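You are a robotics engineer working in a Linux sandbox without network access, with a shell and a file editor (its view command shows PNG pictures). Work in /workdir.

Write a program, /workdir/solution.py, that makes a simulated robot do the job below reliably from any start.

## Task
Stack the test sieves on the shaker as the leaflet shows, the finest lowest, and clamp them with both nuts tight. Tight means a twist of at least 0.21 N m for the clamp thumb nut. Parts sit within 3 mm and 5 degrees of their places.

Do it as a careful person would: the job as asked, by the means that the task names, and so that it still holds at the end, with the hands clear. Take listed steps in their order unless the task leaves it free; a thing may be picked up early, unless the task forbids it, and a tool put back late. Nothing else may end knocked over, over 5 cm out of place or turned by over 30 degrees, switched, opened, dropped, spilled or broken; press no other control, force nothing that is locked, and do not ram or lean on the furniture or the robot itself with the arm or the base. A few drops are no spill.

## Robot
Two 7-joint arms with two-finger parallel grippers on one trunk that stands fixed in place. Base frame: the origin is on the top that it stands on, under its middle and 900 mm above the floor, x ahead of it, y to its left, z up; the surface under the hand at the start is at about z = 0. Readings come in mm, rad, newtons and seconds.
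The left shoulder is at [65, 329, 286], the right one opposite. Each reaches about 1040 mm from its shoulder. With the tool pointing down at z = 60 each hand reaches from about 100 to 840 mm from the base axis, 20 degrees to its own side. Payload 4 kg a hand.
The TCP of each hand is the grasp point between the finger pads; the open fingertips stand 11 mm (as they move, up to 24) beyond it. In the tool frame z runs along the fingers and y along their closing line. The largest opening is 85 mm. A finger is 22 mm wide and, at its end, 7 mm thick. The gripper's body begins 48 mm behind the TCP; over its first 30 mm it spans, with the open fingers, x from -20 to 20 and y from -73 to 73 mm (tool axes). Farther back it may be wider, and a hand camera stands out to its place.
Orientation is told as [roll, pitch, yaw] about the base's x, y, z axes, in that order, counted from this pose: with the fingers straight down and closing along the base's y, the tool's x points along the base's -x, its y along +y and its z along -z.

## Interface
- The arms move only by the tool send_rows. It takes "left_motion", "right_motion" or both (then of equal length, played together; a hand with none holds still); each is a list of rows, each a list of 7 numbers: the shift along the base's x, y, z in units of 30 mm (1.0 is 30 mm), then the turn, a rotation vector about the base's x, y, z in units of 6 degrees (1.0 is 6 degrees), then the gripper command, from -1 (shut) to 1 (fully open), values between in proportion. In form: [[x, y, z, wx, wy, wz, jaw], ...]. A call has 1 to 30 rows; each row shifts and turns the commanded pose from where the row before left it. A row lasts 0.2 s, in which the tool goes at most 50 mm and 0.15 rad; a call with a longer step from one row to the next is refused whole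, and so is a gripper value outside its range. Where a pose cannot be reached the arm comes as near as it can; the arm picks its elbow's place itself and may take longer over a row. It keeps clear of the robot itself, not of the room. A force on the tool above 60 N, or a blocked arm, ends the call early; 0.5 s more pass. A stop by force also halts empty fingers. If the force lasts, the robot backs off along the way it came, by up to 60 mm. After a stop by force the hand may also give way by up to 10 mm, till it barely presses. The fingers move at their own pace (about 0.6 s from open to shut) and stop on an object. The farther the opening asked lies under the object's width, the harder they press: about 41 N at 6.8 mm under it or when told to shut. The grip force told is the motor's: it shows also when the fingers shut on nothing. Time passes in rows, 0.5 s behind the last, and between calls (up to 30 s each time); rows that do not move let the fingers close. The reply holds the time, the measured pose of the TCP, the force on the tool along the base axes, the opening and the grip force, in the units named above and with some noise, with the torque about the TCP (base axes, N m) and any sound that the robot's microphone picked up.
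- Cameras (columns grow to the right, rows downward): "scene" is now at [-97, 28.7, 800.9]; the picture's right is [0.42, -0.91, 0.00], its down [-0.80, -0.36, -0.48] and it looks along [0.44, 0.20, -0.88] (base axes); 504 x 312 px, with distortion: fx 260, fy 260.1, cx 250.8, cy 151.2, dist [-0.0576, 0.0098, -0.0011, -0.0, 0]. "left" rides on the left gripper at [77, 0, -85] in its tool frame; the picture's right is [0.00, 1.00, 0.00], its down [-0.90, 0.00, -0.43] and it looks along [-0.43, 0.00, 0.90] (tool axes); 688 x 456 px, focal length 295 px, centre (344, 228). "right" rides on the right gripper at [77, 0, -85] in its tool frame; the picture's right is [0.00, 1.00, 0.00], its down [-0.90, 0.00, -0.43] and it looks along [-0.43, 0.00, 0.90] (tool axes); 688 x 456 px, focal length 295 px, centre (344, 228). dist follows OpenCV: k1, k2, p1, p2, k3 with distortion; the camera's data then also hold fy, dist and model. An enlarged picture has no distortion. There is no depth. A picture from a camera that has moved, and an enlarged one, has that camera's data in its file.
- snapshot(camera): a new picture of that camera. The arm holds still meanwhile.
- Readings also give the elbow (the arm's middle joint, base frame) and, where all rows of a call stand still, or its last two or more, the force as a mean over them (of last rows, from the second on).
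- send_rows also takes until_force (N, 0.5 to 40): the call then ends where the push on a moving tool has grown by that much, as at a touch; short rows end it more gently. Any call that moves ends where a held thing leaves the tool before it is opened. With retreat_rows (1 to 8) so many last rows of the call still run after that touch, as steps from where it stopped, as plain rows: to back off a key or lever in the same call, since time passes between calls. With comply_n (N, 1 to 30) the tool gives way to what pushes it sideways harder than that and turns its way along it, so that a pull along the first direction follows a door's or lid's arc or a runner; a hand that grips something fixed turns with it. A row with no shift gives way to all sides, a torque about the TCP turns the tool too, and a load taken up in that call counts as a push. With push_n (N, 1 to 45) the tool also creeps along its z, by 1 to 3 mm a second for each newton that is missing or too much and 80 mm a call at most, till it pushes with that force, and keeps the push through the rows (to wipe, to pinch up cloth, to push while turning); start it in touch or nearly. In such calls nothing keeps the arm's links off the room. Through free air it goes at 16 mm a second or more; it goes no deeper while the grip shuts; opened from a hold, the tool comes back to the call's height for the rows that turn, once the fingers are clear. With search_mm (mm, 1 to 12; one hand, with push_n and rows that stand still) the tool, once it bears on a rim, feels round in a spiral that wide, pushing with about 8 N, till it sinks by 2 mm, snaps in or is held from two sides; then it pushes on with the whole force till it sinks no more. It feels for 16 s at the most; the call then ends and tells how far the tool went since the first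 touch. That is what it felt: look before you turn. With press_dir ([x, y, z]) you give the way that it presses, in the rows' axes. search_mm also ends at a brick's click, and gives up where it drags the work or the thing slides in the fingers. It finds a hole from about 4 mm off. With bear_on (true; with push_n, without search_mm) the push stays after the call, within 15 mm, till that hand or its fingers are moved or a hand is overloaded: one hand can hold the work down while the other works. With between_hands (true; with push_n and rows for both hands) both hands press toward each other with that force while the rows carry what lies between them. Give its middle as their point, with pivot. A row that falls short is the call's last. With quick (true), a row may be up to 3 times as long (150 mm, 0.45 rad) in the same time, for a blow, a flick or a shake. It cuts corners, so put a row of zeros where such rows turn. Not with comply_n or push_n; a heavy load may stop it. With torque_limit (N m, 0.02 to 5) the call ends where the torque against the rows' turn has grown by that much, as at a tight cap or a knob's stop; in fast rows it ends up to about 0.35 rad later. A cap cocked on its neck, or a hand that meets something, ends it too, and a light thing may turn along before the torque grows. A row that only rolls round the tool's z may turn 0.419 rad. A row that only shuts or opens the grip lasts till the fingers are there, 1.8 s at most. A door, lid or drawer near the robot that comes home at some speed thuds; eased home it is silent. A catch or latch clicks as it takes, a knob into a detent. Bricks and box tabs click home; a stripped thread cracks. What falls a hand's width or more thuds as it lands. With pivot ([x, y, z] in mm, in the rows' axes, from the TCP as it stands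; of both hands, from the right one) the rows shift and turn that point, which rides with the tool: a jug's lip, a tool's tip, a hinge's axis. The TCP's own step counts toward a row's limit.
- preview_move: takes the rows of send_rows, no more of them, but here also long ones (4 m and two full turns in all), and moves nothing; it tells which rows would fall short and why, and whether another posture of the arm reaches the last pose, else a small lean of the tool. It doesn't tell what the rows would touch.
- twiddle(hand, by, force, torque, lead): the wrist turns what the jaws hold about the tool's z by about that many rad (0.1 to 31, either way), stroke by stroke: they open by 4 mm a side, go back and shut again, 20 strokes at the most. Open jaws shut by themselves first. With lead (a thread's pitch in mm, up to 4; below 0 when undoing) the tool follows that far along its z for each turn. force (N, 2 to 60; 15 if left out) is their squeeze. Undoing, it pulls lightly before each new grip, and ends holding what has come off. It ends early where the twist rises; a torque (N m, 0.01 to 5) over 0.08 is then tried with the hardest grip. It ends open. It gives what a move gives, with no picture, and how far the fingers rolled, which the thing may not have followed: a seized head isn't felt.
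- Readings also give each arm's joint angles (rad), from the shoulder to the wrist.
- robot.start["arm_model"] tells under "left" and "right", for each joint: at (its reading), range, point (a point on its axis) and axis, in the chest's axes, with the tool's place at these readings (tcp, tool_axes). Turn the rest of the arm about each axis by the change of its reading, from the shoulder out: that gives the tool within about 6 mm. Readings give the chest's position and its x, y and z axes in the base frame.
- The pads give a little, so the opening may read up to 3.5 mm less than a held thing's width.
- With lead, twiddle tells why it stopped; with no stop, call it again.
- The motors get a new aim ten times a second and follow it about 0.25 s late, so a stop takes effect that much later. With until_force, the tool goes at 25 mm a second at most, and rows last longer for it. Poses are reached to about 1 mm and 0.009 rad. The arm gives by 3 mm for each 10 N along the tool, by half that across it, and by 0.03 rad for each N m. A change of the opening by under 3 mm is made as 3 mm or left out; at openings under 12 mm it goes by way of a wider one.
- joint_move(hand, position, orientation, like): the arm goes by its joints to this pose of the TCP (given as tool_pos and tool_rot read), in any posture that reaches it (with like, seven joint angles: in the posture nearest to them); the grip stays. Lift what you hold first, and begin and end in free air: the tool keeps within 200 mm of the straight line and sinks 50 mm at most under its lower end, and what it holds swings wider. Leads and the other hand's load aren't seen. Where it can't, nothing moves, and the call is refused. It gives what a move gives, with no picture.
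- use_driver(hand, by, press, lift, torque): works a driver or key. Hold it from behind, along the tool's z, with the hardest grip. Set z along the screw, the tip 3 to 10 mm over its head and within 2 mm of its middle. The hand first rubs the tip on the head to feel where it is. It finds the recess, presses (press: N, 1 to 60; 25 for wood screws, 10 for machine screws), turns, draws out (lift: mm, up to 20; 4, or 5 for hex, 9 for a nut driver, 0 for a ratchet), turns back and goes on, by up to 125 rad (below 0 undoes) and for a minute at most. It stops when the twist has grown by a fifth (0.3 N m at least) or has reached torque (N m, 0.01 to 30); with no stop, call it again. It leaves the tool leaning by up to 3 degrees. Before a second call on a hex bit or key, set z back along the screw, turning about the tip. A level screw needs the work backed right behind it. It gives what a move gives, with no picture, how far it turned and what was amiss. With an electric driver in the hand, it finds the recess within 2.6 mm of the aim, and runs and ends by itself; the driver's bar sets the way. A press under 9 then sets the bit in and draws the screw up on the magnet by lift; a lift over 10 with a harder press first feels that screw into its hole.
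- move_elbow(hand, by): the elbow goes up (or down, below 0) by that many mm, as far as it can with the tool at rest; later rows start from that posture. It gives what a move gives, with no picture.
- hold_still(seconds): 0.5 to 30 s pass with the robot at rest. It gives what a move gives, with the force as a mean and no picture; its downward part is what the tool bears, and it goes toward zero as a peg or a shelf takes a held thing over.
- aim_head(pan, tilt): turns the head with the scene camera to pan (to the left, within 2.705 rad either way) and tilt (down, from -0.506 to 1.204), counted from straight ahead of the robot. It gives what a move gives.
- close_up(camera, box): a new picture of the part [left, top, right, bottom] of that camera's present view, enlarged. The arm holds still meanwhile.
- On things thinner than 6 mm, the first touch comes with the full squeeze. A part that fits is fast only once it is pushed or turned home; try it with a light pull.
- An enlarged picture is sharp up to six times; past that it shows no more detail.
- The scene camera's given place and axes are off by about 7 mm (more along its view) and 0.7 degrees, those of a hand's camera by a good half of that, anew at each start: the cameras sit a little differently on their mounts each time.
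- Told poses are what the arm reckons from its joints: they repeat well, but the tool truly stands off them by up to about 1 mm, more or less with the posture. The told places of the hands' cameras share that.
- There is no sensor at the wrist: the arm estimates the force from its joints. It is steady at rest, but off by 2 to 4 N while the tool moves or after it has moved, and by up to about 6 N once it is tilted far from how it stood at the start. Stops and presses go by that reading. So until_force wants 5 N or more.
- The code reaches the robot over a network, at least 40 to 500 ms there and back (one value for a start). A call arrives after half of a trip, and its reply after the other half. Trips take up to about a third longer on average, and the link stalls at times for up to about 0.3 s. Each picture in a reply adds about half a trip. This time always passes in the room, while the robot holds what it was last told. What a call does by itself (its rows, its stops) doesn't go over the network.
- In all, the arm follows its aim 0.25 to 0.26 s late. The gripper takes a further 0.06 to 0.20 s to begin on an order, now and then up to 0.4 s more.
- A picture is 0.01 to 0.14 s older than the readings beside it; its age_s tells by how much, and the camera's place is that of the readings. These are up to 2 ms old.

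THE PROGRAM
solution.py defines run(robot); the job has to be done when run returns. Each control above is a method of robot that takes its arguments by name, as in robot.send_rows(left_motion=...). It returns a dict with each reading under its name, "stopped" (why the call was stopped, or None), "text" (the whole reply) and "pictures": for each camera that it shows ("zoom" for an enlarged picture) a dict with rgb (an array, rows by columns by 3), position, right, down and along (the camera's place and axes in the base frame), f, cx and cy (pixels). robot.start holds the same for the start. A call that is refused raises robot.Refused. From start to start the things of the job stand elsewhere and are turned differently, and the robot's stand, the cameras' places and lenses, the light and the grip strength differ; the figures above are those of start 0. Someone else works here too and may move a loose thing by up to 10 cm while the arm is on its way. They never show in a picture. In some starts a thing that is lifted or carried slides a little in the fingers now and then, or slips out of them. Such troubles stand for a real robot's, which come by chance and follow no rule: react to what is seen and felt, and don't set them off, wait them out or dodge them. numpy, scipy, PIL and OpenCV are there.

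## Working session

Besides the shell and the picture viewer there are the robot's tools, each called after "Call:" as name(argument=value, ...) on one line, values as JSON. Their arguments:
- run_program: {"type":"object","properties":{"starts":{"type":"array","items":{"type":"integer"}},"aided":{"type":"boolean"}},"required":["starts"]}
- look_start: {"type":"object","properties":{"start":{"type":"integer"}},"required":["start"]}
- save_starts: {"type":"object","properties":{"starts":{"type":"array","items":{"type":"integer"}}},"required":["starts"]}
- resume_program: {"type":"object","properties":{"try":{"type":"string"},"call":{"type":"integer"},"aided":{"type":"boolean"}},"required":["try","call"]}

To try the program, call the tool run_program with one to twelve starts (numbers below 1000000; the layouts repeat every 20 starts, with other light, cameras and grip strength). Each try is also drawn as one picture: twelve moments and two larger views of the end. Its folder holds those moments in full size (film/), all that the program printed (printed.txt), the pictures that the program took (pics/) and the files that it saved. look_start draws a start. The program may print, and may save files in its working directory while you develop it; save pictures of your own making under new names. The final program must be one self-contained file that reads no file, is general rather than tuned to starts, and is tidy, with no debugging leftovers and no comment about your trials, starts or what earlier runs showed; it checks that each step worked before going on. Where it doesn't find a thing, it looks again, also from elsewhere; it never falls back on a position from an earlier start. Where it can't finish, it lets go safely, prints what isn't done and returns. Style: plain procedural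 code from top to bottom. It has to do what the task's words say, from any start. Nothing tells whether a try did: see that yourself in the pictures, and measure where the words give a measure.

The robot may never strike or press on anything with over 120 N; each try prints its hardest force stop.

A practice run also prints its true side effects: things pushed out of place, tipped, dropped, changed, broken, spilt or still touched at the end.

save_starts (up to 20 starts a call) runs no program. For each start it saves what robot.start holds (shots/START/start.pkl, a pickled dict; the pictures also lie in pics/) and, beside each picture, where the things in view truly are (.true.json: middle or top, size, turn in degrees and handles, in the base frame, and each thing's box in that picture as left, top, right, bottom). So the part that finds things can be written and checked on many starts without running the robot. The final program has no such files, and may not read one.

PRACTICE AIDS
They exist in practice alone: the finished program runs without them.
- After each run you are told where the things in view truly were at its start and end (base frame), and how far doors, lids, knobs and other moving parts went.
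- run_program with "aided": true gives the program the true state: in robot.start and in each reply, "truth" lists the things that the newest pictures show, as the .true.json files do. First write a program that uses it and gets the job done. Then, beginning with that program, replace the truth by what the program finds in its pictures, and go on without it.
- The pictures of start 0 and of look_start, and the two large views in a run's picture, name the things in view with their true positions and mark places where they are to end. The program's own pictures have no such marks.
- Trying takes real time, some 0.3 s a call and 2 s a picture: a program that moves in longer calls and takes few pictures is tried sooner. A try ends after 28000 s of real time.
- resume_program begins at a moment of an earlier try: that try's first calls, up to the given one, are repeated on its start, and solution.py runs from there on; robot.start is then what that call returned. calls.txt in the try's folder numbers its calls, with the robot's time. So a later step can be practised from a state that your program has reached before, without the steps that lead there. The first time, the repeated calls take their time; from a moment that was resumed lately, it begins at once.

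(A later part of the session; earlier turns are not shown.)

Call:
run_program(starts=[85,86,87,88,89,90], aided=false)

```text
start 85: the program ran to its end; ended at 1673 s after 762 calls; force stops 0; side effects: none; picture: runs/028_start85/film.png
truly, at the start (base frame, mm): sieve shaker middle [314.0, 44.0, 123.0], turned 73.0 degrees; catch pan middle [387.0, -152.0, 25.0], turned -115.0 degrees; test sieve middle [365.0, 180.0, 25.0], turned -90.0 degrees; test sieve middle [271.0, -162.0, 25.0], turned 134.0 degrees; test sieve middle [174.0, 307.0, 25.0], turned 127.0 degrees; test sieve middle [146.0, -168.0, 22.0], turned 119.0 degrees; test sieve middle [258.0, 188.0, 25.0], turned 62.0 degrees; test sieve middle [266.0, -266.0, 25.0], turned -167.0 degrees; sieve lid middle [359.0, 255.0, 24.0], turned 171.0 degrees; clamp bar middle [200.0, 30.0, 25.0], turned -90.0 degrees; clamp thumb nut middle [127.0, 210.0, 8.0], turned 5.0 degrees; clamp thumb nut middle [156.0, -317.0, 8.0], turned 108.0 degrees; print key middle [543.0, -110.0, 79.0], slid to -0.0 (shut 0.0, open 3.0); label printer cover middle [611.0, -70.0, 91.0], turned to -0.0 degrees (shut 0.0, open 95.0); sieve stack leaflet middle [549.0, 261.0, 133.0], turned -93.0 degrees; label printer middle [560.0, -70.0, 51.0], turned -90.0 degrees
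truly, at the end (base frame, mm): sieve shaker middle [314.0, 44.0, 123.0], turned 73.0 degrees; catch pan middle [314.0, 44.0, 59.0], turned 28.0 degrees; test sieve middle [314.0, 44.0, 79.0], turned 70.0 degrees; test sieve middle [314.0, 44.0, 99.0], turned 102.0 degrees; test sieve middle [314.0, 44.0, 119.0], turned -116.0 degrees; test sieve middle [314.0, 44.0, 139.0], turned 41.0 degrees; test sieve middle [314.0, 44.0, 159.0], turned 52.0 degrees; test sieve middle [314.0, 44.0, 179.0], turned 144.0 degrees; sieve lid middle [314.0, 44.0, 198.0], turned 162.0 degrees; clamp bar middle [313.0, 44.0, 215.0], turned -108.0 degrees; clamp thumb nut middle [297.0, -11.0, 228.0], turned 169.0 degrees; clamp thumb nut middle [331.0, 99.0, 228.0], turned 17.0 degrees; probe thermometer middle [199.0, 493.0, 9.0], turned -100.0 degrees; bench brush middle [200.0, 720.0, 7.0], turned -82.0 degrees; sample pouch middle [270.0, -595.0, 6.0]; cup of grounds middle [320.0, 530.0, 33.0], turned -90.0 degrees
truly, parts that move: print key slides from 0 (shut) to 3 (open) mm: -0 at the start, -0 to -0 on the way, -0 at the end; label printer cover turns from 0 (shut) to 95 (open) degrees: -0 at the start, -0 to -0 on the way, -0 at the end; sealer jaw turns from -24 (shut) to 0 (open) degrees: -24 at the start, -24 to -24 on the way, -24 at the end; grinder crank turns from 0 (shut) to 360 (open) degrees: -0 at the start, -0 to -0 on the way, -0 at the end; sealer timer dial turns from 0 (shut) to 100 (open) degrees: 0 at the start, 0 to 0 on the way, 0 at the end
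Trouble: the fingers touched something on the way to the 200 um sieve
The sieves are stacked and both nuts are tight.

start 86: the program ran to its end; ended at 1457 s after 705 calls; force stops 0; side effects: none; picture: runs/028_start86/film.png
truly, at the start (base frame, mm): sieve shaker middle [300.0, -20.0, 123.0], turned -90.0 degrees; catch pan middle [360.0, -316.0, 25.0], turned -99.0 degrees; test sieve middle [397.0, 147.0, 25.0], turned 49.0 degrees; test sieve middle [298.0, -174.0, 25.0], turned -70.0 degrees; test sieve middle [139.0, 181.0, 20.0], turned 82.0 degrees; test sieve middle [400.0, -45.0, 25.0], turned 81.0 degrees; test sieve middle [273.0, 130.0, 25.0], turned -10.0 degrees; test sieve middle [270.0, -320.0, 25.0], turned -28.0 degrees; sieve lid middle [301.0, 253.0, 24.0], turned 53.0 degrees; clamp bar middle [200.0, -20.0, 25.0], turned -90.0 degrees; clamp thumb nut middle [220.0, 285.0, 20.0], turned -56.0 degrees; clamp thumb nut middle [146.0, -289.0, 13.0], turned 138.0 degrees; sieve stack leaflet middle [555.0, 192.0, 133.0], turned -90.0 degrees; print key middle [543.0, -160.0, 79.0], slid to -0.0 (shut 0.0, open 3.0); roasted bean jar middle [360.0, 350.0, 50.0], turned -90.0 degrees; label printer cover middle [611.0, -120.0, 91.0], turned to -0.0 degrees (shut 0.0, open 95.0)
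truly, at the end (base frame, mm): sieve shaker middle [300.0, -20.0, 123.0], turned -90.0 degrees; catch pan middle [300.0, -20.0, 59.0], turned 135.0 degrees; test sieve middle [300.0, -20.0, 79.0], turned 152.0 degrees; test sieve middle [300.0, -20.0, 99.0], turned 120.0 degrees; test sieve middle [300.0, -20.0, 119.0], turned -153.0 degrees; test sieve middle [300.0, -19.0, 139.0], turned 139.0 degrees; test sieve middle [300.0, -20.0, 159.0], turned -153.0 degrees; test sieve middle [300.0, -19.0, 179.0], turned 20.0 degrees; sieve lid middle [300.0, -19.0, 198.0], turned 121.0 degrees; clamp bar middle [299.0, -20.0, 215.0], turned -90.0 degrees; clamp thumb nut middle [300.0, -78.0, 228.0], turned 150.0 degrees; clamp thumb nut middle [300.0, 38.0, 228.0], turned 104.0 degrees; bench brush middle [200.0, 670.0, 7.0], turned -82.0 degrees; teal t-shirt middle [48.0, 734.0, 32.0], its own corners (two of the hem, then the upper outer ends) [[-31.0, 729.0, 1.0], [41.0, 739.0, 1.0], [97.0, 636.0, 1.0], [-7.0, 811.0, 1.0]], the middle of its top edge [132.0, 712.0, 5.0], 20% lying open; probe thermometer middle [199.0, 443.0, 9.0], turned -100.0 degrees; sample pouch middle [270.0, -645.0, 6.0]
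truly, parts that move: print key slides from 0 (shut) to 3 (open) mm: -0 at the start, -0 to -0 on the way, -0 at the end; label printer cover turns from 0 (shut) to 95 (open) degrees: -0 at the start, -0 to -0 on the way, -0 at the end; grinder crank turns from 0 (shut) to 360 (open) degrees: -0 at the start, -0 to -0 on the way, -0 at the end; sealer jaw turns from -24 (shut) to 0 (open) degrees: -24 at the start, -24 to -24 on the way, -24 at the end; sealer timer dial turns from 0 (shut) to 100 (open) degrees: 0 at the start, 0 to 0 on the way, 0 at the end
The sieves are stacked and both nuts are tight.

start 87: the program ran to its end; ended at 1661 s after 771 calls; force stops 0; side effects: none; picture: runs/028_start87/film.png
truly, at the start (base frame, mm): sieve shaker middle [350.0, 30.0, 123.0], turned -90.0 degrees; catch pan middle [234.0, -211.0, 25.0], turned 82.0 degrees; test sieve middle [461.0, 255.0, 25.0], turned -167.0 degrees; test sieve middle [263.0, -122.0, 25.0], turned 58.0 degrees; test sieve middle [147.0, 216.0, 13.0], turned 129.0 degrees; test sieve middle [367.0, -129.0, 25.0], turned -16.0 degrees; test sieve middle [323.0, 180.0, 25.0], turned -10.0 degrees; test sieve middle [366.0, -271.0, 25.0], turned -71.0 degrees; sieve lid middle [457.0, 100.0, 24.0], turned 155.0 degrees; clamp bar middle [250.0, 30.0, 25.0], turned -90.0 degrees; clamp thumb nut middle [286.0, 312.0, 20.0], turned -55.0 degrees; clamp thumb nut middle [219.0, -291.0, 10.0], turned -114.0 degrees; sieve stack leaflet middle [624.0, 253.0, 133.0], turned -89.0 degrees; roasted bean jar middle [410.0, 400.0, 50.0], turned -90.0 degrees; print key middle [593.0, -110.0, 79.0], slid to -0.0 (shut 0.0, open 3.0); sieve board middle [335.0, 30.0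, 10.0], turned -90.0 degrees
truly, at the end (base frame, mm): sieve shaker middle [350.0, 30.0, 123.0], turned -90.0 degrees; catch pan middle [350.0, 31.0, 59.0], turned 41.0 degrees; test sieve middle [350.0, 30.0, 79.0], turned 112.0 degrees; test sieve middle [350.0, 30.0, 99.0], turned 63.0 degrees; test sieve middle [350.0, 30.0, 119.0], turned -59.0 degrees; test sieve middle [350.0, 30.0, 139.0], turned -124.0 degrees; test sieve middle [350.0, 30.0, 159.0], turned 165.0 degrees; test sieve middle [350.0, 30.0, 179.0], turned -10.0 degrees; sieve lid middle [351.0, 30.0, 198.0], turned 120.0 degrees; clamp bar middle [350.0, 30.0, 215.0], turned -90.0 degrees; clamp thumb nut middle [350.0, -28.0, 228.0], turned -150.0 degrees; clamp thumb nut middle [350.0, 88.0, 228.0], turned 177.0 degrees; probe thermometer middle [249.0, 493.0, 9.0], turned -100.0 degrees; teal t-shirt middle [98.0, 784.0, 32.0], its own corners (two of the hem, then the upper outer ends) [[19.0, 779.0, 1.0], [91.0, 789.0, 1.0], [148.0, 686.0, 1.0], [43.0, 861.0, 1.0]], the middle of its top edge [182.0, 762.0, 5.0], 20% lying open; bench brush middle [250.0, 720.0, 7.0], turned -82.0 degrees; sample pouch middle [320.0, -595.0, 6.0]
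truly, parts that move: print key slides from 0 (shut) to 3 (open) mm: -0 at the start, -0 to -0 on the way, -0 at the end; label printer cover turns from 0 (shut) to 95 (open) degrees: -0 at the start, -0 to -0 on the way, -0 at the end; sealer jaw turns from -24 (shut) to 0 (open) degrees: -24 at the start, -24 to -24 on the way, -24 at the end; grinder crank turns from 0 (shut) to 360 (open) degrees: -0 at the start, -0 to -0 on the way, -0 at the end; sealer timer dial turns from 0 (shut) to 100 (open) degrees: 0 at the start, 0 to 0 on the way, 0 at the end
Trouble: the lid has been moved
The sieves are stacked and both nuts are tight.

start 88: the program ran to its end; ended at 1518 s after 677 calls; force stops 0; side effects: none; picture: runs/028_start88/film.png
truly, at the start (base frame, mm): sieve shaker middle [335.0, -2.0, 123.0], turned -87.0 degrees; catch pan middle [216.0, -150.0, 25.0], turned -11.0 degrees; test sieve middle [430.0, 138.0, 25.0], turned -66.0 degrees; test sieve middle [439.0, -44.0, 25.0], turned 76.0 degrees; test sieve middle [274.0, 294.0, 25.0], turned 144.0 degrees; test sieve middle [449.0, -174.0, 25.0], turned -83.0 degrees; test sieve middle [430.0, 35.0, 25.0], turned 1.0 degrees; test sieve middle [276.0, -255.0, 25.0], turned 160.0 degrees; sieve lid middle [374.0, 258.0, 24.0], turned -98.0 degrees; clamp bar middle [235.0, -7.0, 25.0], turned -87.0 degrees; clamp thumb nut middle [238.0, 147.0, 20.0], turned -96.0 degrees; clamp thumb nut middle [186.0, -343.0, 8.0], turned 31.0 degrees; print key middle [593.0, -110.0, 79.0], slid to -0.0 (shut 0.0, open 3.0); sieve stack leaflet middle [611.0, 261.0, 133.0], turned -92.0 degrees; sealer jaw middle [640.0, -401.0, 160.0], turned to -24.0 degrees (shut -24.0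, open 0.0); label printer cover middle [661.0, -70.0, 91.0], turned to -0.0 degrees (shut 0.0, open 95.0)
truly, at the end (base frame, mm): sieve shaker middle [335.0, -2.0, 123.0], turned -87.0 degrees; catch pan middle [335.0, -2.0, 59.0], turned 57.0 degrees; test sieve middle [335.0, -2.0, 79.0], turned 142.0 degrees; test sieve middle [335.0, -2.0, 99.0], turned -6.0 degrees; test sieve middle [335.0, -2.0, 119.0], turned -136.0 degrees; test sieve middle [335.0, -2.0, 139.0], turned 96.0 degrees; test sieve middle [335.0, -3.0, 159.0], turned 93.0 degrees; test sieve middle [335.0, -3.0, 179.0], turned -127.0 degrees; sieve lid middle [335.0, -3.0, 198.0], turned -39.0 degrees; clamp bar middle [335.0, -2.0, 215.0], turned -87.0 degrees; clamp thumb nut middle [338.0, -60.0, 228.0], turned -95.0 degrees; clamp thumb nut middle [332.0, 56.0, 228.0], turned 31.0 degrees; probe thermometer middle [249.0, 493.0, 9.0], turned -100.0 degrees; teal t-shirt middle [98.0, 784.0, 32.0], its own corners (two of the hem, then the upper outer ends) [[19.0, 779.0, 1.0], [91.0, 789.0, 1.0], [147.0, 686.0, 1.0], [43.0, 861.0, 1.0]], the middle of its top edge [182.0, 762.0, 5.0], 20% lying open; bench brush middle [250.0, 720.0, 7.0], turned -82.0 degrees; sample pouch middle [320.0, -595.0, 6.0]
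truly, parts that move: print key slides from 0 (shut) to 3 (open) mm: -0 at the start, -0 to -0 on the way, -0 at the end; sealer jaw turns from -24 (shut) to 0 (open) degrees: -24 at the start, -24 to -24 on the way, -24 at the end; label printer cover turns from 0 (shut) to 95 (open) degrees: -0 at the start, -0 to -0 on the way, -0 at the end; grinder crank turns from 0 (shut) to 360 (open) degrees: -0 at the start, -0 to -0 on the way, -0 at the end; sealer timer dial turns from 0 (shut) to 100 (open) degrees: 0 at the start, 0 to 0 on the way, 0 at the end
Trouble: the 200 um sieve has been moved
The sieves are stacked and both nuts are tight.

start 89: the program ran to its end; ended at 1533 s after 653 calls; force stops 0; side effects: none; picture: runs/028_start89/film.png
truly, at the start (base frame, mm): sieve shaker middle [350.0, -20.0, 123.0], turned -90.0 degrees; catch pan middle [451.0, -313.0, 25.0], turned -25.0 degrees; test sieve middle [451.0, 227.0, 25.0], turned 125.0 degrees; test sieve middle [292.0, -168.0, 25.0], turned 4.0 degrees; test sieve middle [198.0, 270.0, 23.0], turned 49.0 degrees; test sieve middle [447.0, -94.0, 25.0], turned -12.0 degrees; test sieve middle [454.0, -5.0, 25.0], turned 110.0 degrees; test sieve middle [315.0, -265.0, 25.0], turned 10.0 degrees; sieve lid middle [354.0, 228.0, 24.0], turned -108.0 degrees; clamp bar middle [250.0, -20.0, 25.0], turned -90.0 degrees; clamp thumb nut middle [180.0, 178.0, 8.0], turned -95.0 degrees; clamp thumb nut middle [218.0, -281.0, 20.0], turned 77.0 degrees; sieve stack leaflet middle [649.0, 191.0, 133.0], turned -89.0 degrees; sealer jaw middle [640.0, -451.0, 160.0], turned to -24.0 degrees (shut -24.0, open 0.0); print key middle [593.0, -160.0, 79.0], slid to -0.0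 (shut 0.0, open 3.0); sieve board middle [335.0, -20.0, 10.0], turned -90.0 degrees
truly, at the end (base frame, mm): sieve shaker middle [350.0, -20.0, 123.0], turned -90.0 degrees; catch pan middle [350.0, -20.0, 59.0], turned -136.0 degrees; test sieve middle [351.0, -20.0, 79.0], turned 22.0 degrees; test sieve middle [351.0, -20.0, 99.0], turned 134.0 degrees; test sieve middle [350.0, -20.0, 119.0], turned -56.0 degrees; test sieve middle [350.0, -20.0, 139.0], turned 136.0 degrees; test sieve middle [350.0, -20.0, 159.0], turned 76.0 degrees; test sieve middle [350.0, -20.0, 179.0], turned 110.0 degrees; sieve lid middle [350.0, -20.0, 198.0], turned -25.0 degrees; clamp bar middle [351.0, -21.0, 215.0], turned -90.0 degrees; clamp thumb nut middle [350.0, -78.0, 228.0], turned 25.0 degrees; clamp thumb nut middle [350.0, 38.0, 228.0], turned -94.0 degrees; teal t-shirt middle [98.0, 734.0, 32.0], its own corners (two of the hem, then the upper outer ends) [[19.0, 729.0, 1.0], [91.0, 739.0, 1.0], [147.0, 636.0, 1.0], [43.0, 811.0, 1.0]], the middle of its top edge [182.0, 712.0, 5.0], 20% lying open; bench brush middle [250.0, 670.0, 7.0], turned -82.0 degrees; probe thermometer middle [249.0, 443.0, 9.0], turned -100.0 degrees; sample pouch middle [320.0, -645.0, 6.0]
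truly, parts that move: sealer jaw turns from -24 (shut) to 0 (open) degrees: -24 at the start, -24 to -24 on the way, -24 at the end; print key slides from 0 (shut) to 3 (open) mm: -0 at the start, -0 to -0 on the way, -0 at the end; grinder crank turns from 0 (shut) to 360 (open) degrees: -0 at the start, -0 to -0 on the way, -0 at the end; label printer cover turns from 0 (shut) to 95 (open) degrees: -0 at the start, -0 to -0 on the way, -0 at the end; sealer timer dial turns from 0 (shut) to 100 (open) degrees: 0 at the start, 0 to 0 on the way, 0 at the end
The sieves are stacked and both nuts are tight.

start 90: the program ran to its end; ended at 1498 s after 710 calls; force stops 0; side effects: none; picture: runs/028_start90/film.png
truly, at the start (base frame, mm): sieve shaker middle [378.0, 73.0, 123.0], turned 47.0 degrees; catch pan middle [420.0, -191.0, 25.0], turned 25.0 degrees; test sieve middle [452.0, 240.0, 25.0], turned 124.0 degrees; test sieve middle [450.0, -98.0, 25.0], turned 154.0 degrees; test sieve middle [210.0, 357.0, 25.0], turned -175.0 degrees; test sieve middle [335.0, -225.0, 25.0], turned -4.0 degrees; test sieve middle [323.0, 230.0, 25.0], turned -10.0 degrees; test sieve middle [229.0, -127.0, 25.0], turned -16.0 degrees; sieve lid middle [407.0, 359.0, 24.0], turned 22.0 degrees; clamp bar middle [250.0, 80.0, 25.0], turned -90.0 degrees; clamp thumb nut middle [166.0, 263.0, 8.0], turned -142.0 degrees; clamp thumb nut middle [170.0, -193.0, 8.0], turned 176.0 degrees; sieve stack leaflet middle [630.0, 305.0, 133.0], turned -86.0 degrees; roasted bean jar middle [410.0, 450.0, 50.0], turned -90.0 degrees; print key middle [593.0, -60.0, 79.0], slid to -0.0 (shut 0.0, open 3.0); sieve board middle [335.0, 80.0, 10.0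], turned -90.0 degrees
truly, at the end (base frame, mm): sieve shaker middle [378.0, 73.0, 123.0], turned 47.0 degrees; catch pan middle [378.0, 73.0, 59.0], turned 88.0 degrees; test sieve middle [378.0, 73.0, 79.0], turned -82.0 degrees; test sieve middle [378.0, 73.0, 99.0], turned 86.0 degrees; test sieve middle [378.0, 73.0, 119.0], turned 166.0 degrees; test sieve middle [379.0, 73.0, 139.0], turned 12.0 degrees; test sieve middle [379.0, 73.0, 159.0], turned -29.0 degrees; test sieve middle [378.0, 73.0, 179.0], turned -41.0 degrees; sieve lid middle [378.0, 72.0, 198.0], turned -163.0 degrees; clamp bar middle [378.0, 73.0, 215.0], turned 47.0 degrees; clamp thumb nut middle [339.0, 31.0, 228.0], turned -161.0 degrees; clamp thumb nut middle [417.0, 116.0, 228.0], turned -175.0 degrees; probe thermometer middle [248.0, 543.0, 9.0], turned -100.0 degrees; sample pouch middle [320.0, -545.0, 6.0]; teal t-shirt middle [98.0, 834.0, 32.0], its own corners (two of the hem, then the upper outer ends) [[19.0, 829.0, 1.0], [91.0, 839.0, 1.0], [147.0, 736.0, 1.0], [43.0, 911.0, 1.0]], the middle of its top edge [182.0, 812.0, 5.0], 20% lying open; cup of grounds middle [370.0, 580.0, 33.0], turned -90.0 degrees
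truly, parts that move: print key slides from 0 (shut) to 3 (open) mm: -0 at the start, -0 to -0 on the way, -0 at the end; label printer cover turns from 0 (shut) to 95 (open) degrees: -0 at the start, -0 to -0 on the way, -0 at the end; sealer jaw turns from -24 (shut) to 0 (open) degrees: -24 at the start, -24 to -24 on the way, -24 at the end; grinder crank turns from 0 (shut) to 360 (open) degrees: -0 at the start, -0 to -0 on the way, -0 at the end; sealer timer dial turns from 0 (shut) to 100 (open) degrees: 0 at the start, 0 to 0 on the way, 0 at the end
The sieves are stacked and both nuts are tight.
```

```bash
cd /workdir; cmp solution.py /tmp/final_v1.py && echo same; python3 dev/ends.py runs/028_start8[5-9] runs/028_start90; cat dev/ends.py; for d in runs/028_start*; do echo $d; cat $d/printed.txt; done
```

```text
same
import sys,glob,cv2,numpy as np,os
rows=[]
for d in sys.argv[1:]:
    fs=sorted(glob.glob(d+'/pics/*_zoom.png'),key=lambda f:int(os.path.basename(f).split('_')[0]))
    t=[cv2.resize(cv2.imread(f)[:,116:572] if cv2.imread(f).shape[1]==688 else cv2.imread(f),(260,260)) for f in (fs[-3],fs[-1])]
    e=cv2.imread(sorted(glob.glob(d+'/film/*'))[-1]); t.append(cv2.resize(e[50:250,200:400],(260,260),interpolation=cv2.INTER_CUBIC))
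    r=np.vstack(t); cv2.putText(r,d.split('_')[-1],(3,16),0,0.6,(0,255,255),2); rows.append(r)
cv2.imwrite('/tmp/m.png',np.hstack(rows))
runs/028_start85
Trouble: the fingers touched something on the way to the 200 um sieve
The sieves are stacked and both nuts are tight.
runs/028_start86
The sieves are stacked and both nuts are tight.
runs/028_start87
Trouble: the lid has been moved
The sieves are stacked and both nuts are tight.
runs/028_start88
Trouble: the 200 um sieve has been moved
The sieves are stacked and both nuts are tight.
runs/028_start89
The sieves are stacked and both nuts are tight.
runs/028_start90
The sieves are stacked and both nuts are tight.
```

View /tmp/m.png

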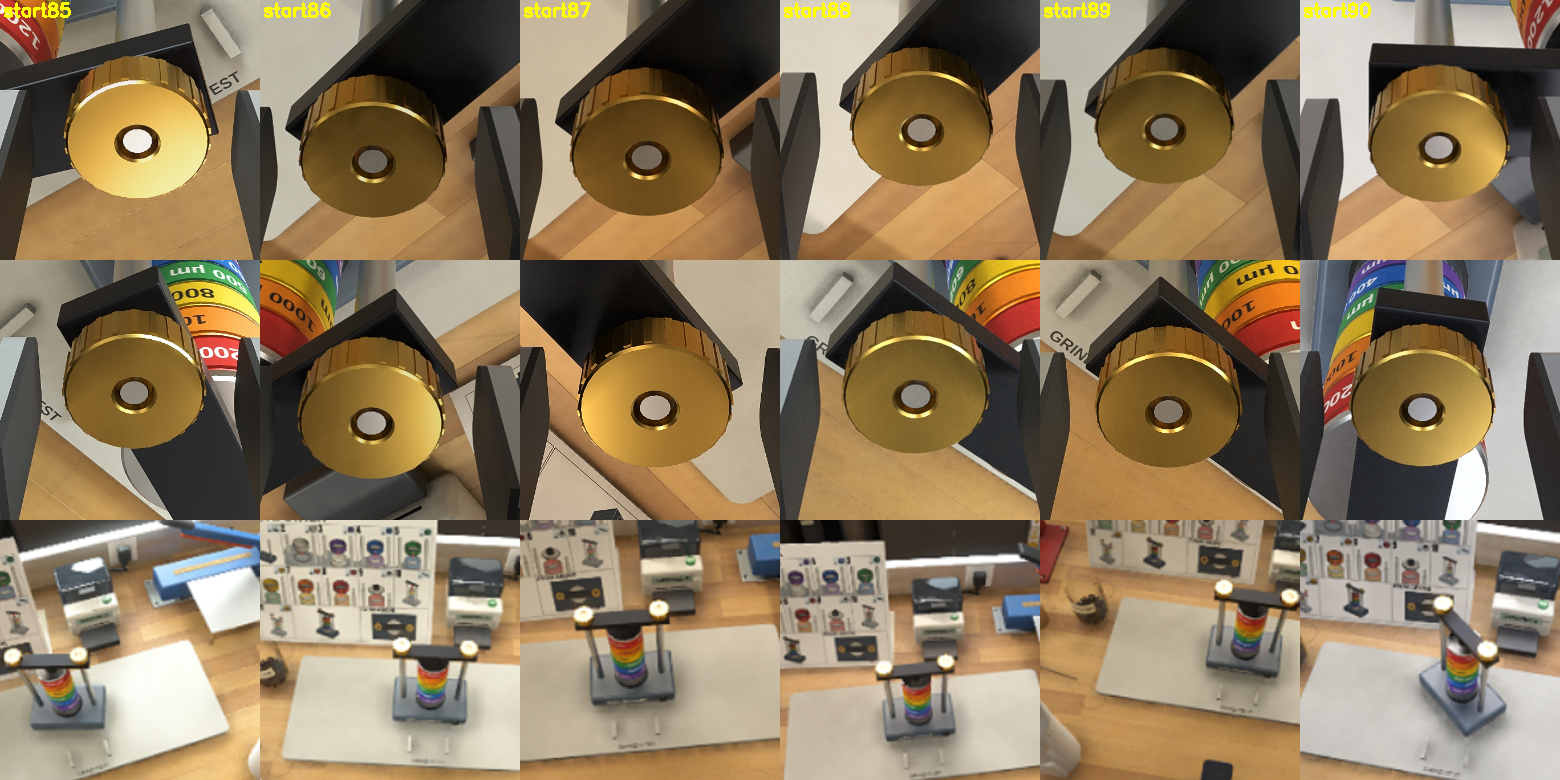

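```bash
cd /workdir; ls runs/028_start85; grep -n -i twiddle runs/028_start85/calls.txt | cut -c1-400; echo; cat src/6_job.py
```

```text
calls.txt
film
film.png
pics
printed.txt
solution.py
601:601 1111.4 s twiddle
608:608 1194.0 s twiddle
615:615 1238.8 s twiddle
696:696 1441.3 s twiddle
703:703 1519.1 s twiddle
710:710 1549.4 s twiddle
736:736 1608.6 s twiddle
756:756 1659.3 s twiddle

# ---------------------------------------------------------------- the steps of the job

SURVEY = [((415, -200, 330), (0, 20, -5)), ((350, -60, 330), (25, 15, -20)), ((310, -380, 330), (0, 20, -90)),
          ((230, -150, 340), (0, 20, -180)), ((280, -60, 340), (25, 10, -180)), ((330, -170, 340), (0, 20, -270)),
          ((330, -140, 340), (0, -10, -270))]
GOOD_FIT = 0.22
# Each turn at a nut asks for the next torque (N m): the last ones are for fingers that slip, and still over 0.21.
TIGHTENING_TORQUES = (0.33, 0.33, 0.33, 0.33, 0.29, 0.26)
UNDOING_TORQUES = (0.6, 0.6, 0.6, 0.6)
THREAD_PITCH = 1.25
TIGHT_NUT_HEIGHT = 228.0
MOST_TRIES = 12


def look_around(w):
    """Views of the bench from both hands, each time from somewhat other places."""
    views = []
    offset = yawed(140 * w['surveys']) @ [25.0 * bool(w['surveys']), 0, 0] + [0, 30, 0]
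    w['surveys'] += 1
    for hand in sorted(HANDS, key=w['parked'].get):
        back_out(w, hand)
        set_jaw(w, hand, 85)
        side = HANDS[hand]
        for (x, y, z), (roll, pitch, yaw) in SURVEY:
            try:
                go(w, hand, [(tool_axes(side * roll, pitch, side * yaw), offset + [x, side * y, z])])
                views.append(look(w, hand))
            except Trouble as trouble:
                print('One view is left out:', trouble)
    return views


def survey(w):
    """Find the board, the shaker, all that is still loose, and whatever else stands in the way."""
    views = look_around(w)
    if not w['white']:
        w['mount'] = calibrate(views)
        views = [mount_view(view, w['mount'][view['hand']]) for view in views]
        w['board'] = find_board(views)
        for hand in HANDS:
            own = [view for view in views if view['hand'] == hand]
            w['white'][hand], w['bias'][hand] = board_white(own, w['board']), reading_bias(own)
    for view in views:
        view['white'] = w['white'][view['hand']]
    board, cells = w['board'], plane(0, MAP_STEP)
    (R, t), quality = find_shaker(views, board)
    if quality < GOOD_FIT:
        raise Trouble('the shaker is not to be seen')
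    w['shaker'], w['things'] = (yawed(np.degrees(np.arctan2(R[1, 0], R[0, 0]))), t), {}
    beside_shaker = footprints({'shaker': w['shaker']}, 2)
    near_board = np.clip(1.3 - beyond_board(board, cells) / 250, 0, 1)
    stacked = {name: seat_of(w, name, None) for name in w['placed'] if name not in NUTS}
    for name, (hand, place) in w['nuts'].items():
        place[:2] = min(rods(w), key=lambda rod: np.linalg.norm(rod - place))[:2]
        stacked[name] = R, place
    for name in [*SIEVE_HUES, 'bar', 'lid', 'pan', *NUTS]:
        if name in w['placed']:
            continue
        free = footprints(w['things'], 2)
        points = likely_places(name, views, BOARD_TOP, free * beside_shaker * near_board)
        if name in w['handled']:
            for level in (46, max([46] + [body(shape_of(below), pose)[:, 2].max() for below, pose in stacked.items()])):
                points += likely_places(name, views, level, free * (1 - beside_shaker))
            points += [seat_of(w, name, hand)[1] for hand in HANDS]
        pose = find_thing(name, views, board, points, {**stacked, **w['things']}, w['wrong'].get(name, []))
        if pose is not None:
            w['things'][name] = pose
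    if 'bar' in w['things'] and not len(w['rests']):
        R, t = w['things']['bar']
        w['rests'] = grid([-43, -40, -37, 37, 40, 43], span(18, 3), [-5]) @ R.T + t
    w['clutter'] = clutter(views, board, w['things'])
    w['stale'] = False


def inspect(w, name, plan):
    """Measure a loose thing closely, from two sides, on the way to where it is thought to lie."""
    hand, shape, point = plan['hand'], shape_of(name), w['things'][name][1]
    within, views = 22 if name in w['handled'] else 14, []
    for way in ([side_view(w, name, plan)], plan['way']):
        go(w, hand, way)
        views.append(look(w, hand, point, shape['size'] + within + 4))
    (R, t), quality = locate(shape, point, views, w['board'], within)
    if quality < GOOD_FIT or likeness(name, (R, t), views) < 0.3:
        raise lost(w, name, f'the {name} is not where it was seen')
    if angle(R[:, 2], UP) < 7:
        R = aligning(R[:, 2], UP) @ R
    points = shape['points'] @ R.T + t
    gap = (points[:, 2] - ground(w['board'], points)).min()
    if abs(gap) < 5 and shape is not BAR:
        t = t + (t - views[1]['eye']) * gap / (views[1]['eye'][2] - t[2])
    w['things'][name] = R, t
    return R, t


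def feel_to(w, hand, pose, step):
    """Go on by feel; a touch that is not felt again at once was none. Tells how far from the pose the hand stays."""
    for _ in range(4):
        before = tool_pose(w, hand)[1]
        touched = glide(w, hand, pose, step, touch=6)
        here = tool_pose(w, hand)[1]
        if not touched or np.linalg.norm(here - before) < 1.5 or np.linalg.norm(here - pose[1]) < 5:
            break
    return np.linalg.norm(here - pose[1])


def pick(w, name):
    """Take a thing: look at it from close by, come down on it by feel, look once more, and close the fingers."""
    shape = shape_of(name)
    first = plan_grasp(w, name, w['things'][name])
    w['trying'] = first['hand'], first['grasp'][0]
    pose = inspect(w, name, first)
    plan = plan_grasp(w, name, pose, first)
    hand, (R, t) = plan['hand'], plan['grasp']
    w['trying'] = hand, R
    if hand != first['hand'] or angle(R.T, first['grasp'][0].T).max() > 16:
        go(w, hand, plan['way'])
    w['jaw'][hand], w['way_back'][hand] = plan['opening'], [place for _, place in plan['way']]
    glide(w, hand, plan['way'][-1])
    glide(w, hand, (R, t - 45 * R[:, 2]))
    if feel_to(w, hand, (R, t), 5) > 3:
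        w['stale'] = True
        raise Trouble(f'the fingers touched something on the way to the {name}')
    view = look(w, hand, pose[1], shape['size'] + 12)
    now, quality = fit(shape, pose, [view], 3, (3, 3, 3, 4, 4, 4))
    if quality < GOOD_FIT or likeness(name, now, [view]) < 0.3:
        w['stale'] = True
        raise Trouble(f'the {name} has been moved')
    if shape is NUT and fit(shape, other_way_up(shape, now), [view], 3, (3, 3, 3, 4, 4, 4))[1] > quality + 0.04:
        w['things'][name] = other_way_up(shape, now)
        raise Trouble(f'the {name} lies the other way up')
    w['handled'].add(name)
    set_jaw(w, hand, 0)
    if abs(opening_of(w, hand) - plan['width']) > 4:
        set_jaw(w, hand, plan['opening'])
        w['stale'] = True
        raise Trouble(f'the fingers did not close on the {name}')
    R_held, t_held = compose(inverse(view['tool']), now)
    w['held'] = {'name': name, 'hand': hand, 'width': plan['width'], 'pose': (R_held, t_held * [1, 0, 1]),
                 'origin': (plan['way'], plan['grasp'])}
    if glide(w, hand, (R, t + (35 if t[2] > 200 else 15) * UP), 5, touch=18):
        let_go(w, plan['opening'])
        raise Trouble(f'the {name} is stuck')
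    del w['things'][name]
    back_out(w, hand)


def measure_held(w):
    """See how the thing sits in the fingers now; it may have slid or turned between the pads."""
    held = w['held']
    shape, hand = shape_of(held['name']), held['hand']
    view = look(w, hand, compose(tool_pose(w, hand), held['pose'])[1], shape['size'] + 12)
    view['free'][:] = 1  # The edges right beside the fingers count too.
    axes, (R, t) = view['tool'][0], compose(view['tool'], held['pose'])
    turns = turn(np.outer(np.radians(sorted(span(45, 3), key=abs)), axes[:, 1])) @ R
    ray = unit(t - view['eye'])
    shifts = np.outer(span(12, 0.7), np.cross(ray, axes[:, 1]))
    starts = [(R, t)]
    for depth in (-5, 0, 5, 10):
        starts += spot(shape, t + depth * ray, turns, shifts, [view], 1)
    pose, quality = best_of(fit(shape, start, [view], 2.5, (6, 1, 6, 2, 10, 2), axes) for start in starts)
    if quality < GOOD_FIT:
        raise Trouble(f"the {held['name']} cannot be made out in the fingers")
    held['pose'] = compose(inverse(view['tool']), pose)


def sight_level(shape, pose, views, swivel):
    """The pose of a level thing of known height, found within a few mm and so many degrees, and how well it fits."""
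    starts = [shifted(pose, by) for by in grid([0, -2.5, 2.5], [0, -2.5, 2.5], [0])]
    return best_of(fit(shape, start, views, 2, (4, 4, 0.3, 0.05, 0.05, swivel)) for start in starts)


def measure_seat(w, hand, name, seat):
    """Sight the shaker or its rods, and give the pose in which a thing belongs as this hand sees it."""
    R, t = seat
    top = np.r_[t[:2], ROD_TOP]
    if name in NUTS:
        (_, found), quality = sight_level(ONE_TIP, (R, top), [look(w, hand, top, 16)], 0.05)
    elif name == 'pan':
        (_, found), quality = sight_level(SHAKER, w['shaker'], [look(w, hand, w['shaker'][1], 45)], 0.05)
    else:
        tips = [look(w, hand, tip, 16) for tip in rods(w)]
        (R, found), quality = sight_level(BOTH_TIPS, (R, top), tips, 2 if name == 'bar' else 0.05)
    if quality > GOOD_FIT:
        return R, np.r_[found[:2], t[2]]
    if name in STACK[1:]:
        # The held part can hide the rods; the part below is sighted as well.
        return seat
    w['stale'] = True
    raise Trouble(f'the seat for the {name} is not where it was seen')


def measure_stack(w, hand, seat):
    """The seat, moved to right over the topmost part of the stack."""
    name = w['placed'][-1]
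    below = seat_of(w, name, hand)
    view = look(w, hand, below[1], 45)
    below, quality = sight_level(SIEVE, below, [view], 0.05)
    if quality < GOOD_FIT or likeness(name, below, [view]) < 0.3:
        w['placed'].pop()
        w['stale'] = True
        raise Trouble(f'the {name} is no longer in its place')
    return seat[0], np.r_[below[1][:2], seat[1][2]]


def let_go(w, opening):
    hand, w['held'] = w['held']['hand'], None
    set_jaw(w, hand, opening)


def set_down(w):
    """Put the held thing on a free place of the board, as upright as the hand can, to take it afresh."""
    held = w['held']
    hand, name = held['hand'], held['name']
    way, (R, t) = plan_setting_down(w)
    go(w, hand, way)
    w['way_back'][hand].append(way[-1][1])
    feel_to(w, hand, (R, t - UP), 2)
    R, t = compose(tool_pose(w, hand), held['pose'])
    if angle(R[:, 2], UP) < 50:
        R, t = aligning(R[:, 2], UP) @ R, np.r_[t[:2], BOARD_TOP - shape_of(name)['points'][:, 2].min()]
    w['things'][name] = R, t
    let_go(w, held['width'] + 14)
    back_out(w, hand)


def lower_into(w, seat):
    """Lower the held thing by feel, and feel round for the seat if it lands on the rim; tells whether it went in."""
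    held = w['held']
    hand = held['hand']
    before, t = tool_for(held, seat, w['aim'][hand][0])
    clear = 42 if held['name'] == 'bar' else 25
    glide(w, hand, (before, t + clear * UP), 30)
    measure_held(w)
    R, t = tool_for(held, seat, before)
    if angle(R.T, before.T).max() > 5:
        return False
    glide(w, hand, (R, t + (clear - 14) * UP), 5)
    if feel_to(w, hand, (R, t - 4 * UP), 1) > 7:
        # The shaker is light and may be dragged along, so it has to be sighted anew afterwards.
        w['stale'] = True
        send(w, hand, np.zeros(6), 5, push_n=8, search_mm=4, press_dir=[0, 0, -1])
        feel_to(w, hand, (R, np.r_[w['aim'][hand][1][:2], t[2] - 4]), 1)
        measure_held(w)
    return compose(tool_pose(w, hand), held['pose'])[1][2] < seat[1][2] + 3


def straighten(w, hand, seat):
    """Each part has some play in the one below: use it to bring the stack over the middle of the shaker."""
    for lift in (1.0, 0.0, -0.7):
        w['aim'][hand] = tool = tool_pose(w, hand)
        off = seat[1] - compose(tool, w['held']['pose'])[1]
        glide(w, hand, shifted(tool, np.r_[np.clip(off[:2], -0.8, 0.8), lift]))


def put_in_seat(w, name):
    """Put the held thing in its seat and let go; gives the seat, or None if the thing has to be taken afresh."""
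    held = w['held']
    hand = held['hand']
    seat = seat_of(w, name, hand)
    for _ in range(3):
        measure_held(w)
        way = plan_placing(w, seat)
        if way is None:
            break
        go(w, hand, way)
        seat = measure_seat(w, hand, name, seat)
        entry = measure_stack(w, hand, seat) if name in STACK[1:] else seat
        measure_held(w)
        R, t = tool_for(held, entry, way[-1][0])
        if angle(R.T, way[-1][0].T).max() < 5:
            hover = np.r_[t[:2], HOVER_HEIGHT]
            glide(w, hand, (R, hover))
            w['way_back'][hand] += [way[-1][1], hover]
            if lower_into(w, entry):
                if name in STACK[1:]:
                    straighten(w, hand, seat)
                let_go(w, held['width'] + 8)
                return seat
        back_out(w, hand)
    return None


def check_seated(w, hand, name, seat):
    """Back off from a thing that was put in its seat, and see that it sits right."""
    shape = shape_of(name)
    glide(w, hand, shifted(w['aim'][hand], 45 * UP), 15)
    view = look(w, hand, seat[1], shape['size'] + 10)
    spread = (1.5, 1.5, 4, 0.3 if shape is BAR else 5, 5, 1)
    (R, t), quality = best_of(fit(shape, shifted(seat, up * UP), [view], 2.5, spread, seat[0]) for up in (0, 3, 6))
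    if quality < GOOD_FIT:
        w['stale'] = True
        raise Trouble(f'the {name} is not to be seen in its place')
    if (abs(t - seat[1]) > [3.5, 3.5, 4]).any() or angle(R[:, 2], UP) > 4:
        w['things'][name] = R, t
        raise Trouble(f'the {name} does not sit right')


def centre_on_nut(w, hand, place):
    """Put the open fingers round the nut on a rod, and give its place. Turning it off centre would rock the shaker,
    so it is sighted from two opposite sides: then the camera's error cancels."""
    R, above = w['aim'][hand][0], UP * (fingertip(30) - 2.5)
    R = aligning(R[:, 2], -UP) @ R
    w['jaw'][hand] = 44
    glide(w, hand, (R, place + above), 5)
    roll, sightings = np.degrees(w['reply'][f'{hand}_joint angles'][6]), []
    for side in (88, -88) if roll > 0 else (-88, 88):
        glide(w, hand, (yawed(HANDS[hand] * (side - roll)) @ R, place + above))
        view = look(w, hand, place, 28)
        (_, t), quality = best_of(fit(NUT, (np.eye(3), np.r_[place[:2], z]), [view], 2.5, (2, 2, 3, 3, 3, 1))
                                  for z in np.linspace(TIGHT_NUT_HEIGHT - 1, ROD_TOP, 5))
        if quality > GOOD_FIT:
            sightings.append((t, t - view['eye']))
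    if len(sightings) == 2:
        z = np.mean([t[2] for t, _ in sightings])
        place = np.mean([t + ray * (z - t[2]) / ray[2] for t, ray in sightings], 0)
    glide(w, hand, (w['aim'][hand][0], place + above))
    return place


def turn_nut(w, hand, place, way):
    """Turn the nut at this place down its rod till it is tight (way 1), or up till it comes off (way -1); tells
    whether it did, and where the nut then is."""
    w['way_back'][hand] = [np.r_[place[:2], SAFE_HEIGHT]]
    for torque in TIGHTENING_TORQUES if way > 0 else UNDOING_TORQUES:
        place = centre_on_nut(w, hand, place)
        reply = w['robot'].twiddle(hand=hand, by=30 * way, lead=THREAD_PITCH * way, torque=torque)
        stopped = note(w, hand, reply) or ''
        if opening_of(w, hand) < 26:
            break
        advance = reply['fingers rolled'] * THREAD_PITCH / (2 * np.pi)
        place = np.r_[place[:2], np.clip(place[2] - advance, TIGHT_NUT_HEIGHT, ROD_TOP)]
        if ('torque asked' if way > 0 else 'come off') in stopped:
            return True, place
    return False, place


def screw_on(w, hand, name, seat):
    """Tighten the nut that stands on a rod's tip and see that it came down on the bar; if not, undo it again."""
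    tight, place = turn_nut(w, hand, seat[1], 1)
    place = centre_on_nut(w, hand, place)
    if not tight or place[2] > TIGHT_NUT_HEIGHT + 3:
        turn_nut(w, hand, place, -1)
        set_jaw(w, hand, 44)
        w['stale'] = True
        raise Trouble(f'the {name} did not run down its rod')
    w['nuts'][name] = hand, place


def install(w, name):
    """Bring one thing from wherever it lies to its place, or else lay it down so that it can be taken better."""
    if name not in w['things']:
        w['stale'] = True
        raise Trouble(f'the {name} is not to be seen')
    pick(w, name)
    hand = w['held']['hand']
    seat = put_in_seat(w, name)
    if seat is None:
        set_down(w)
        return
    (screw_on if name in NUTS else check_seated)(w, hand, name, seat)
    w['placed'].append(name)
    back_out(w, hand)


def retighten(w, name):
    """Drawing down one end of the bar may ease the other: try a nut once more when both are on."""
    hand, place = w['nuts'][name]
    turns = yawed(np.arange(0, 360, 15)) @ FINGERS_DOWN
    R = turns[posture(w, hand, turns, place)[1].argmax()]
    go(w, hand, [(R, np.r_[place[:2], SAFE_HEIGHT]), (R, place + 45 * UP)])
    set_jaw(w, hand, 44)
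    if not turn_nut(w, hand, place, 1)[0]:
        raise Trouble(f'the {name} does not get tight')
    w['tight'].append(name)
    back_out(w, hand)


def get_clear(w, retire):
    """Put down what is held and get the hands away; a move that goes wrong is tried once more."""
    for _ in range(2):
        try:
            if w['held']:
                set_down(w)
            for hand in HANDS:
                retire(w, hand)
            return
        except Trouble as trouble:
            print('While backing off:', trouble)


def steps_left(w):
    return ([(install, name) for name in [*STACK, 'bar', *NUTS] if name not in w['placed']]
            + [(retighten, name) for name in NUTS if name not in w['tight']])


def run(robot):
    start = robot.start
    chest = np.array(start['chest position'], float)
    # All that is known of the robot, the bench and the progress of the job.
    w = {'robot': robot, 'reply': start, 'lens': start['pictures'], 'white': {},
         'mount': dict.fromkeys(HANDS, np.zeros(6)), 'bias': dict.fromkeys(HANDS, np.zeros(3)),
         'shoulder': {hand: chest + np.array(start['arm_model'][hand]['point'][0]) * [1, 1, 0] for hand in HANDS},
         'jaw': dict.fromkeys(HANDS, 85), 'parked': dict.fromkeys(HANDS, False),
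         'way_back': {hand: [] for hand in HANDS}, 'held': None,
         'surveys': 0, 'stale': True, 'things': {}, 'rests': np.zeros((0, 3)), 'wrong': {}, 'failed': {},
         'handled': set(), 'placed': [], 'nuts': {}, 'tight': []}
    w['aim'] = {hand: tool_pose(w, hand) for hand in HANDS}
    tried = []
    while steps_left(w) and tried.count(steps_left(w)[0]) < MOST_TRIES and not w['held']:
        step, name = steps_left(w)[0]
        tried.append((step, name))
        w['trying'] = None
        try:
            if w['stale']:
                survey(w)
            step(w, name)
        except Trouble as trouble:
            print('Trouble:', trouble)
            if w['trying']:
                w['failed'].setdefault(name, []).append(w['trying'])
            get_clear(w, back_out)
    get_clear(w, park)
    for step, name in steps_left(w):
        print(f"Not done: the {name} is not {'in its place' if step is install else 'known to be tight'}.")
    if w['held']:
        print(f"The {w['held']['name']} could not be set down and is still in the hand.")
    if not steps_left(w):
        print('The sieves are stacked and both nuts are tight.')
```

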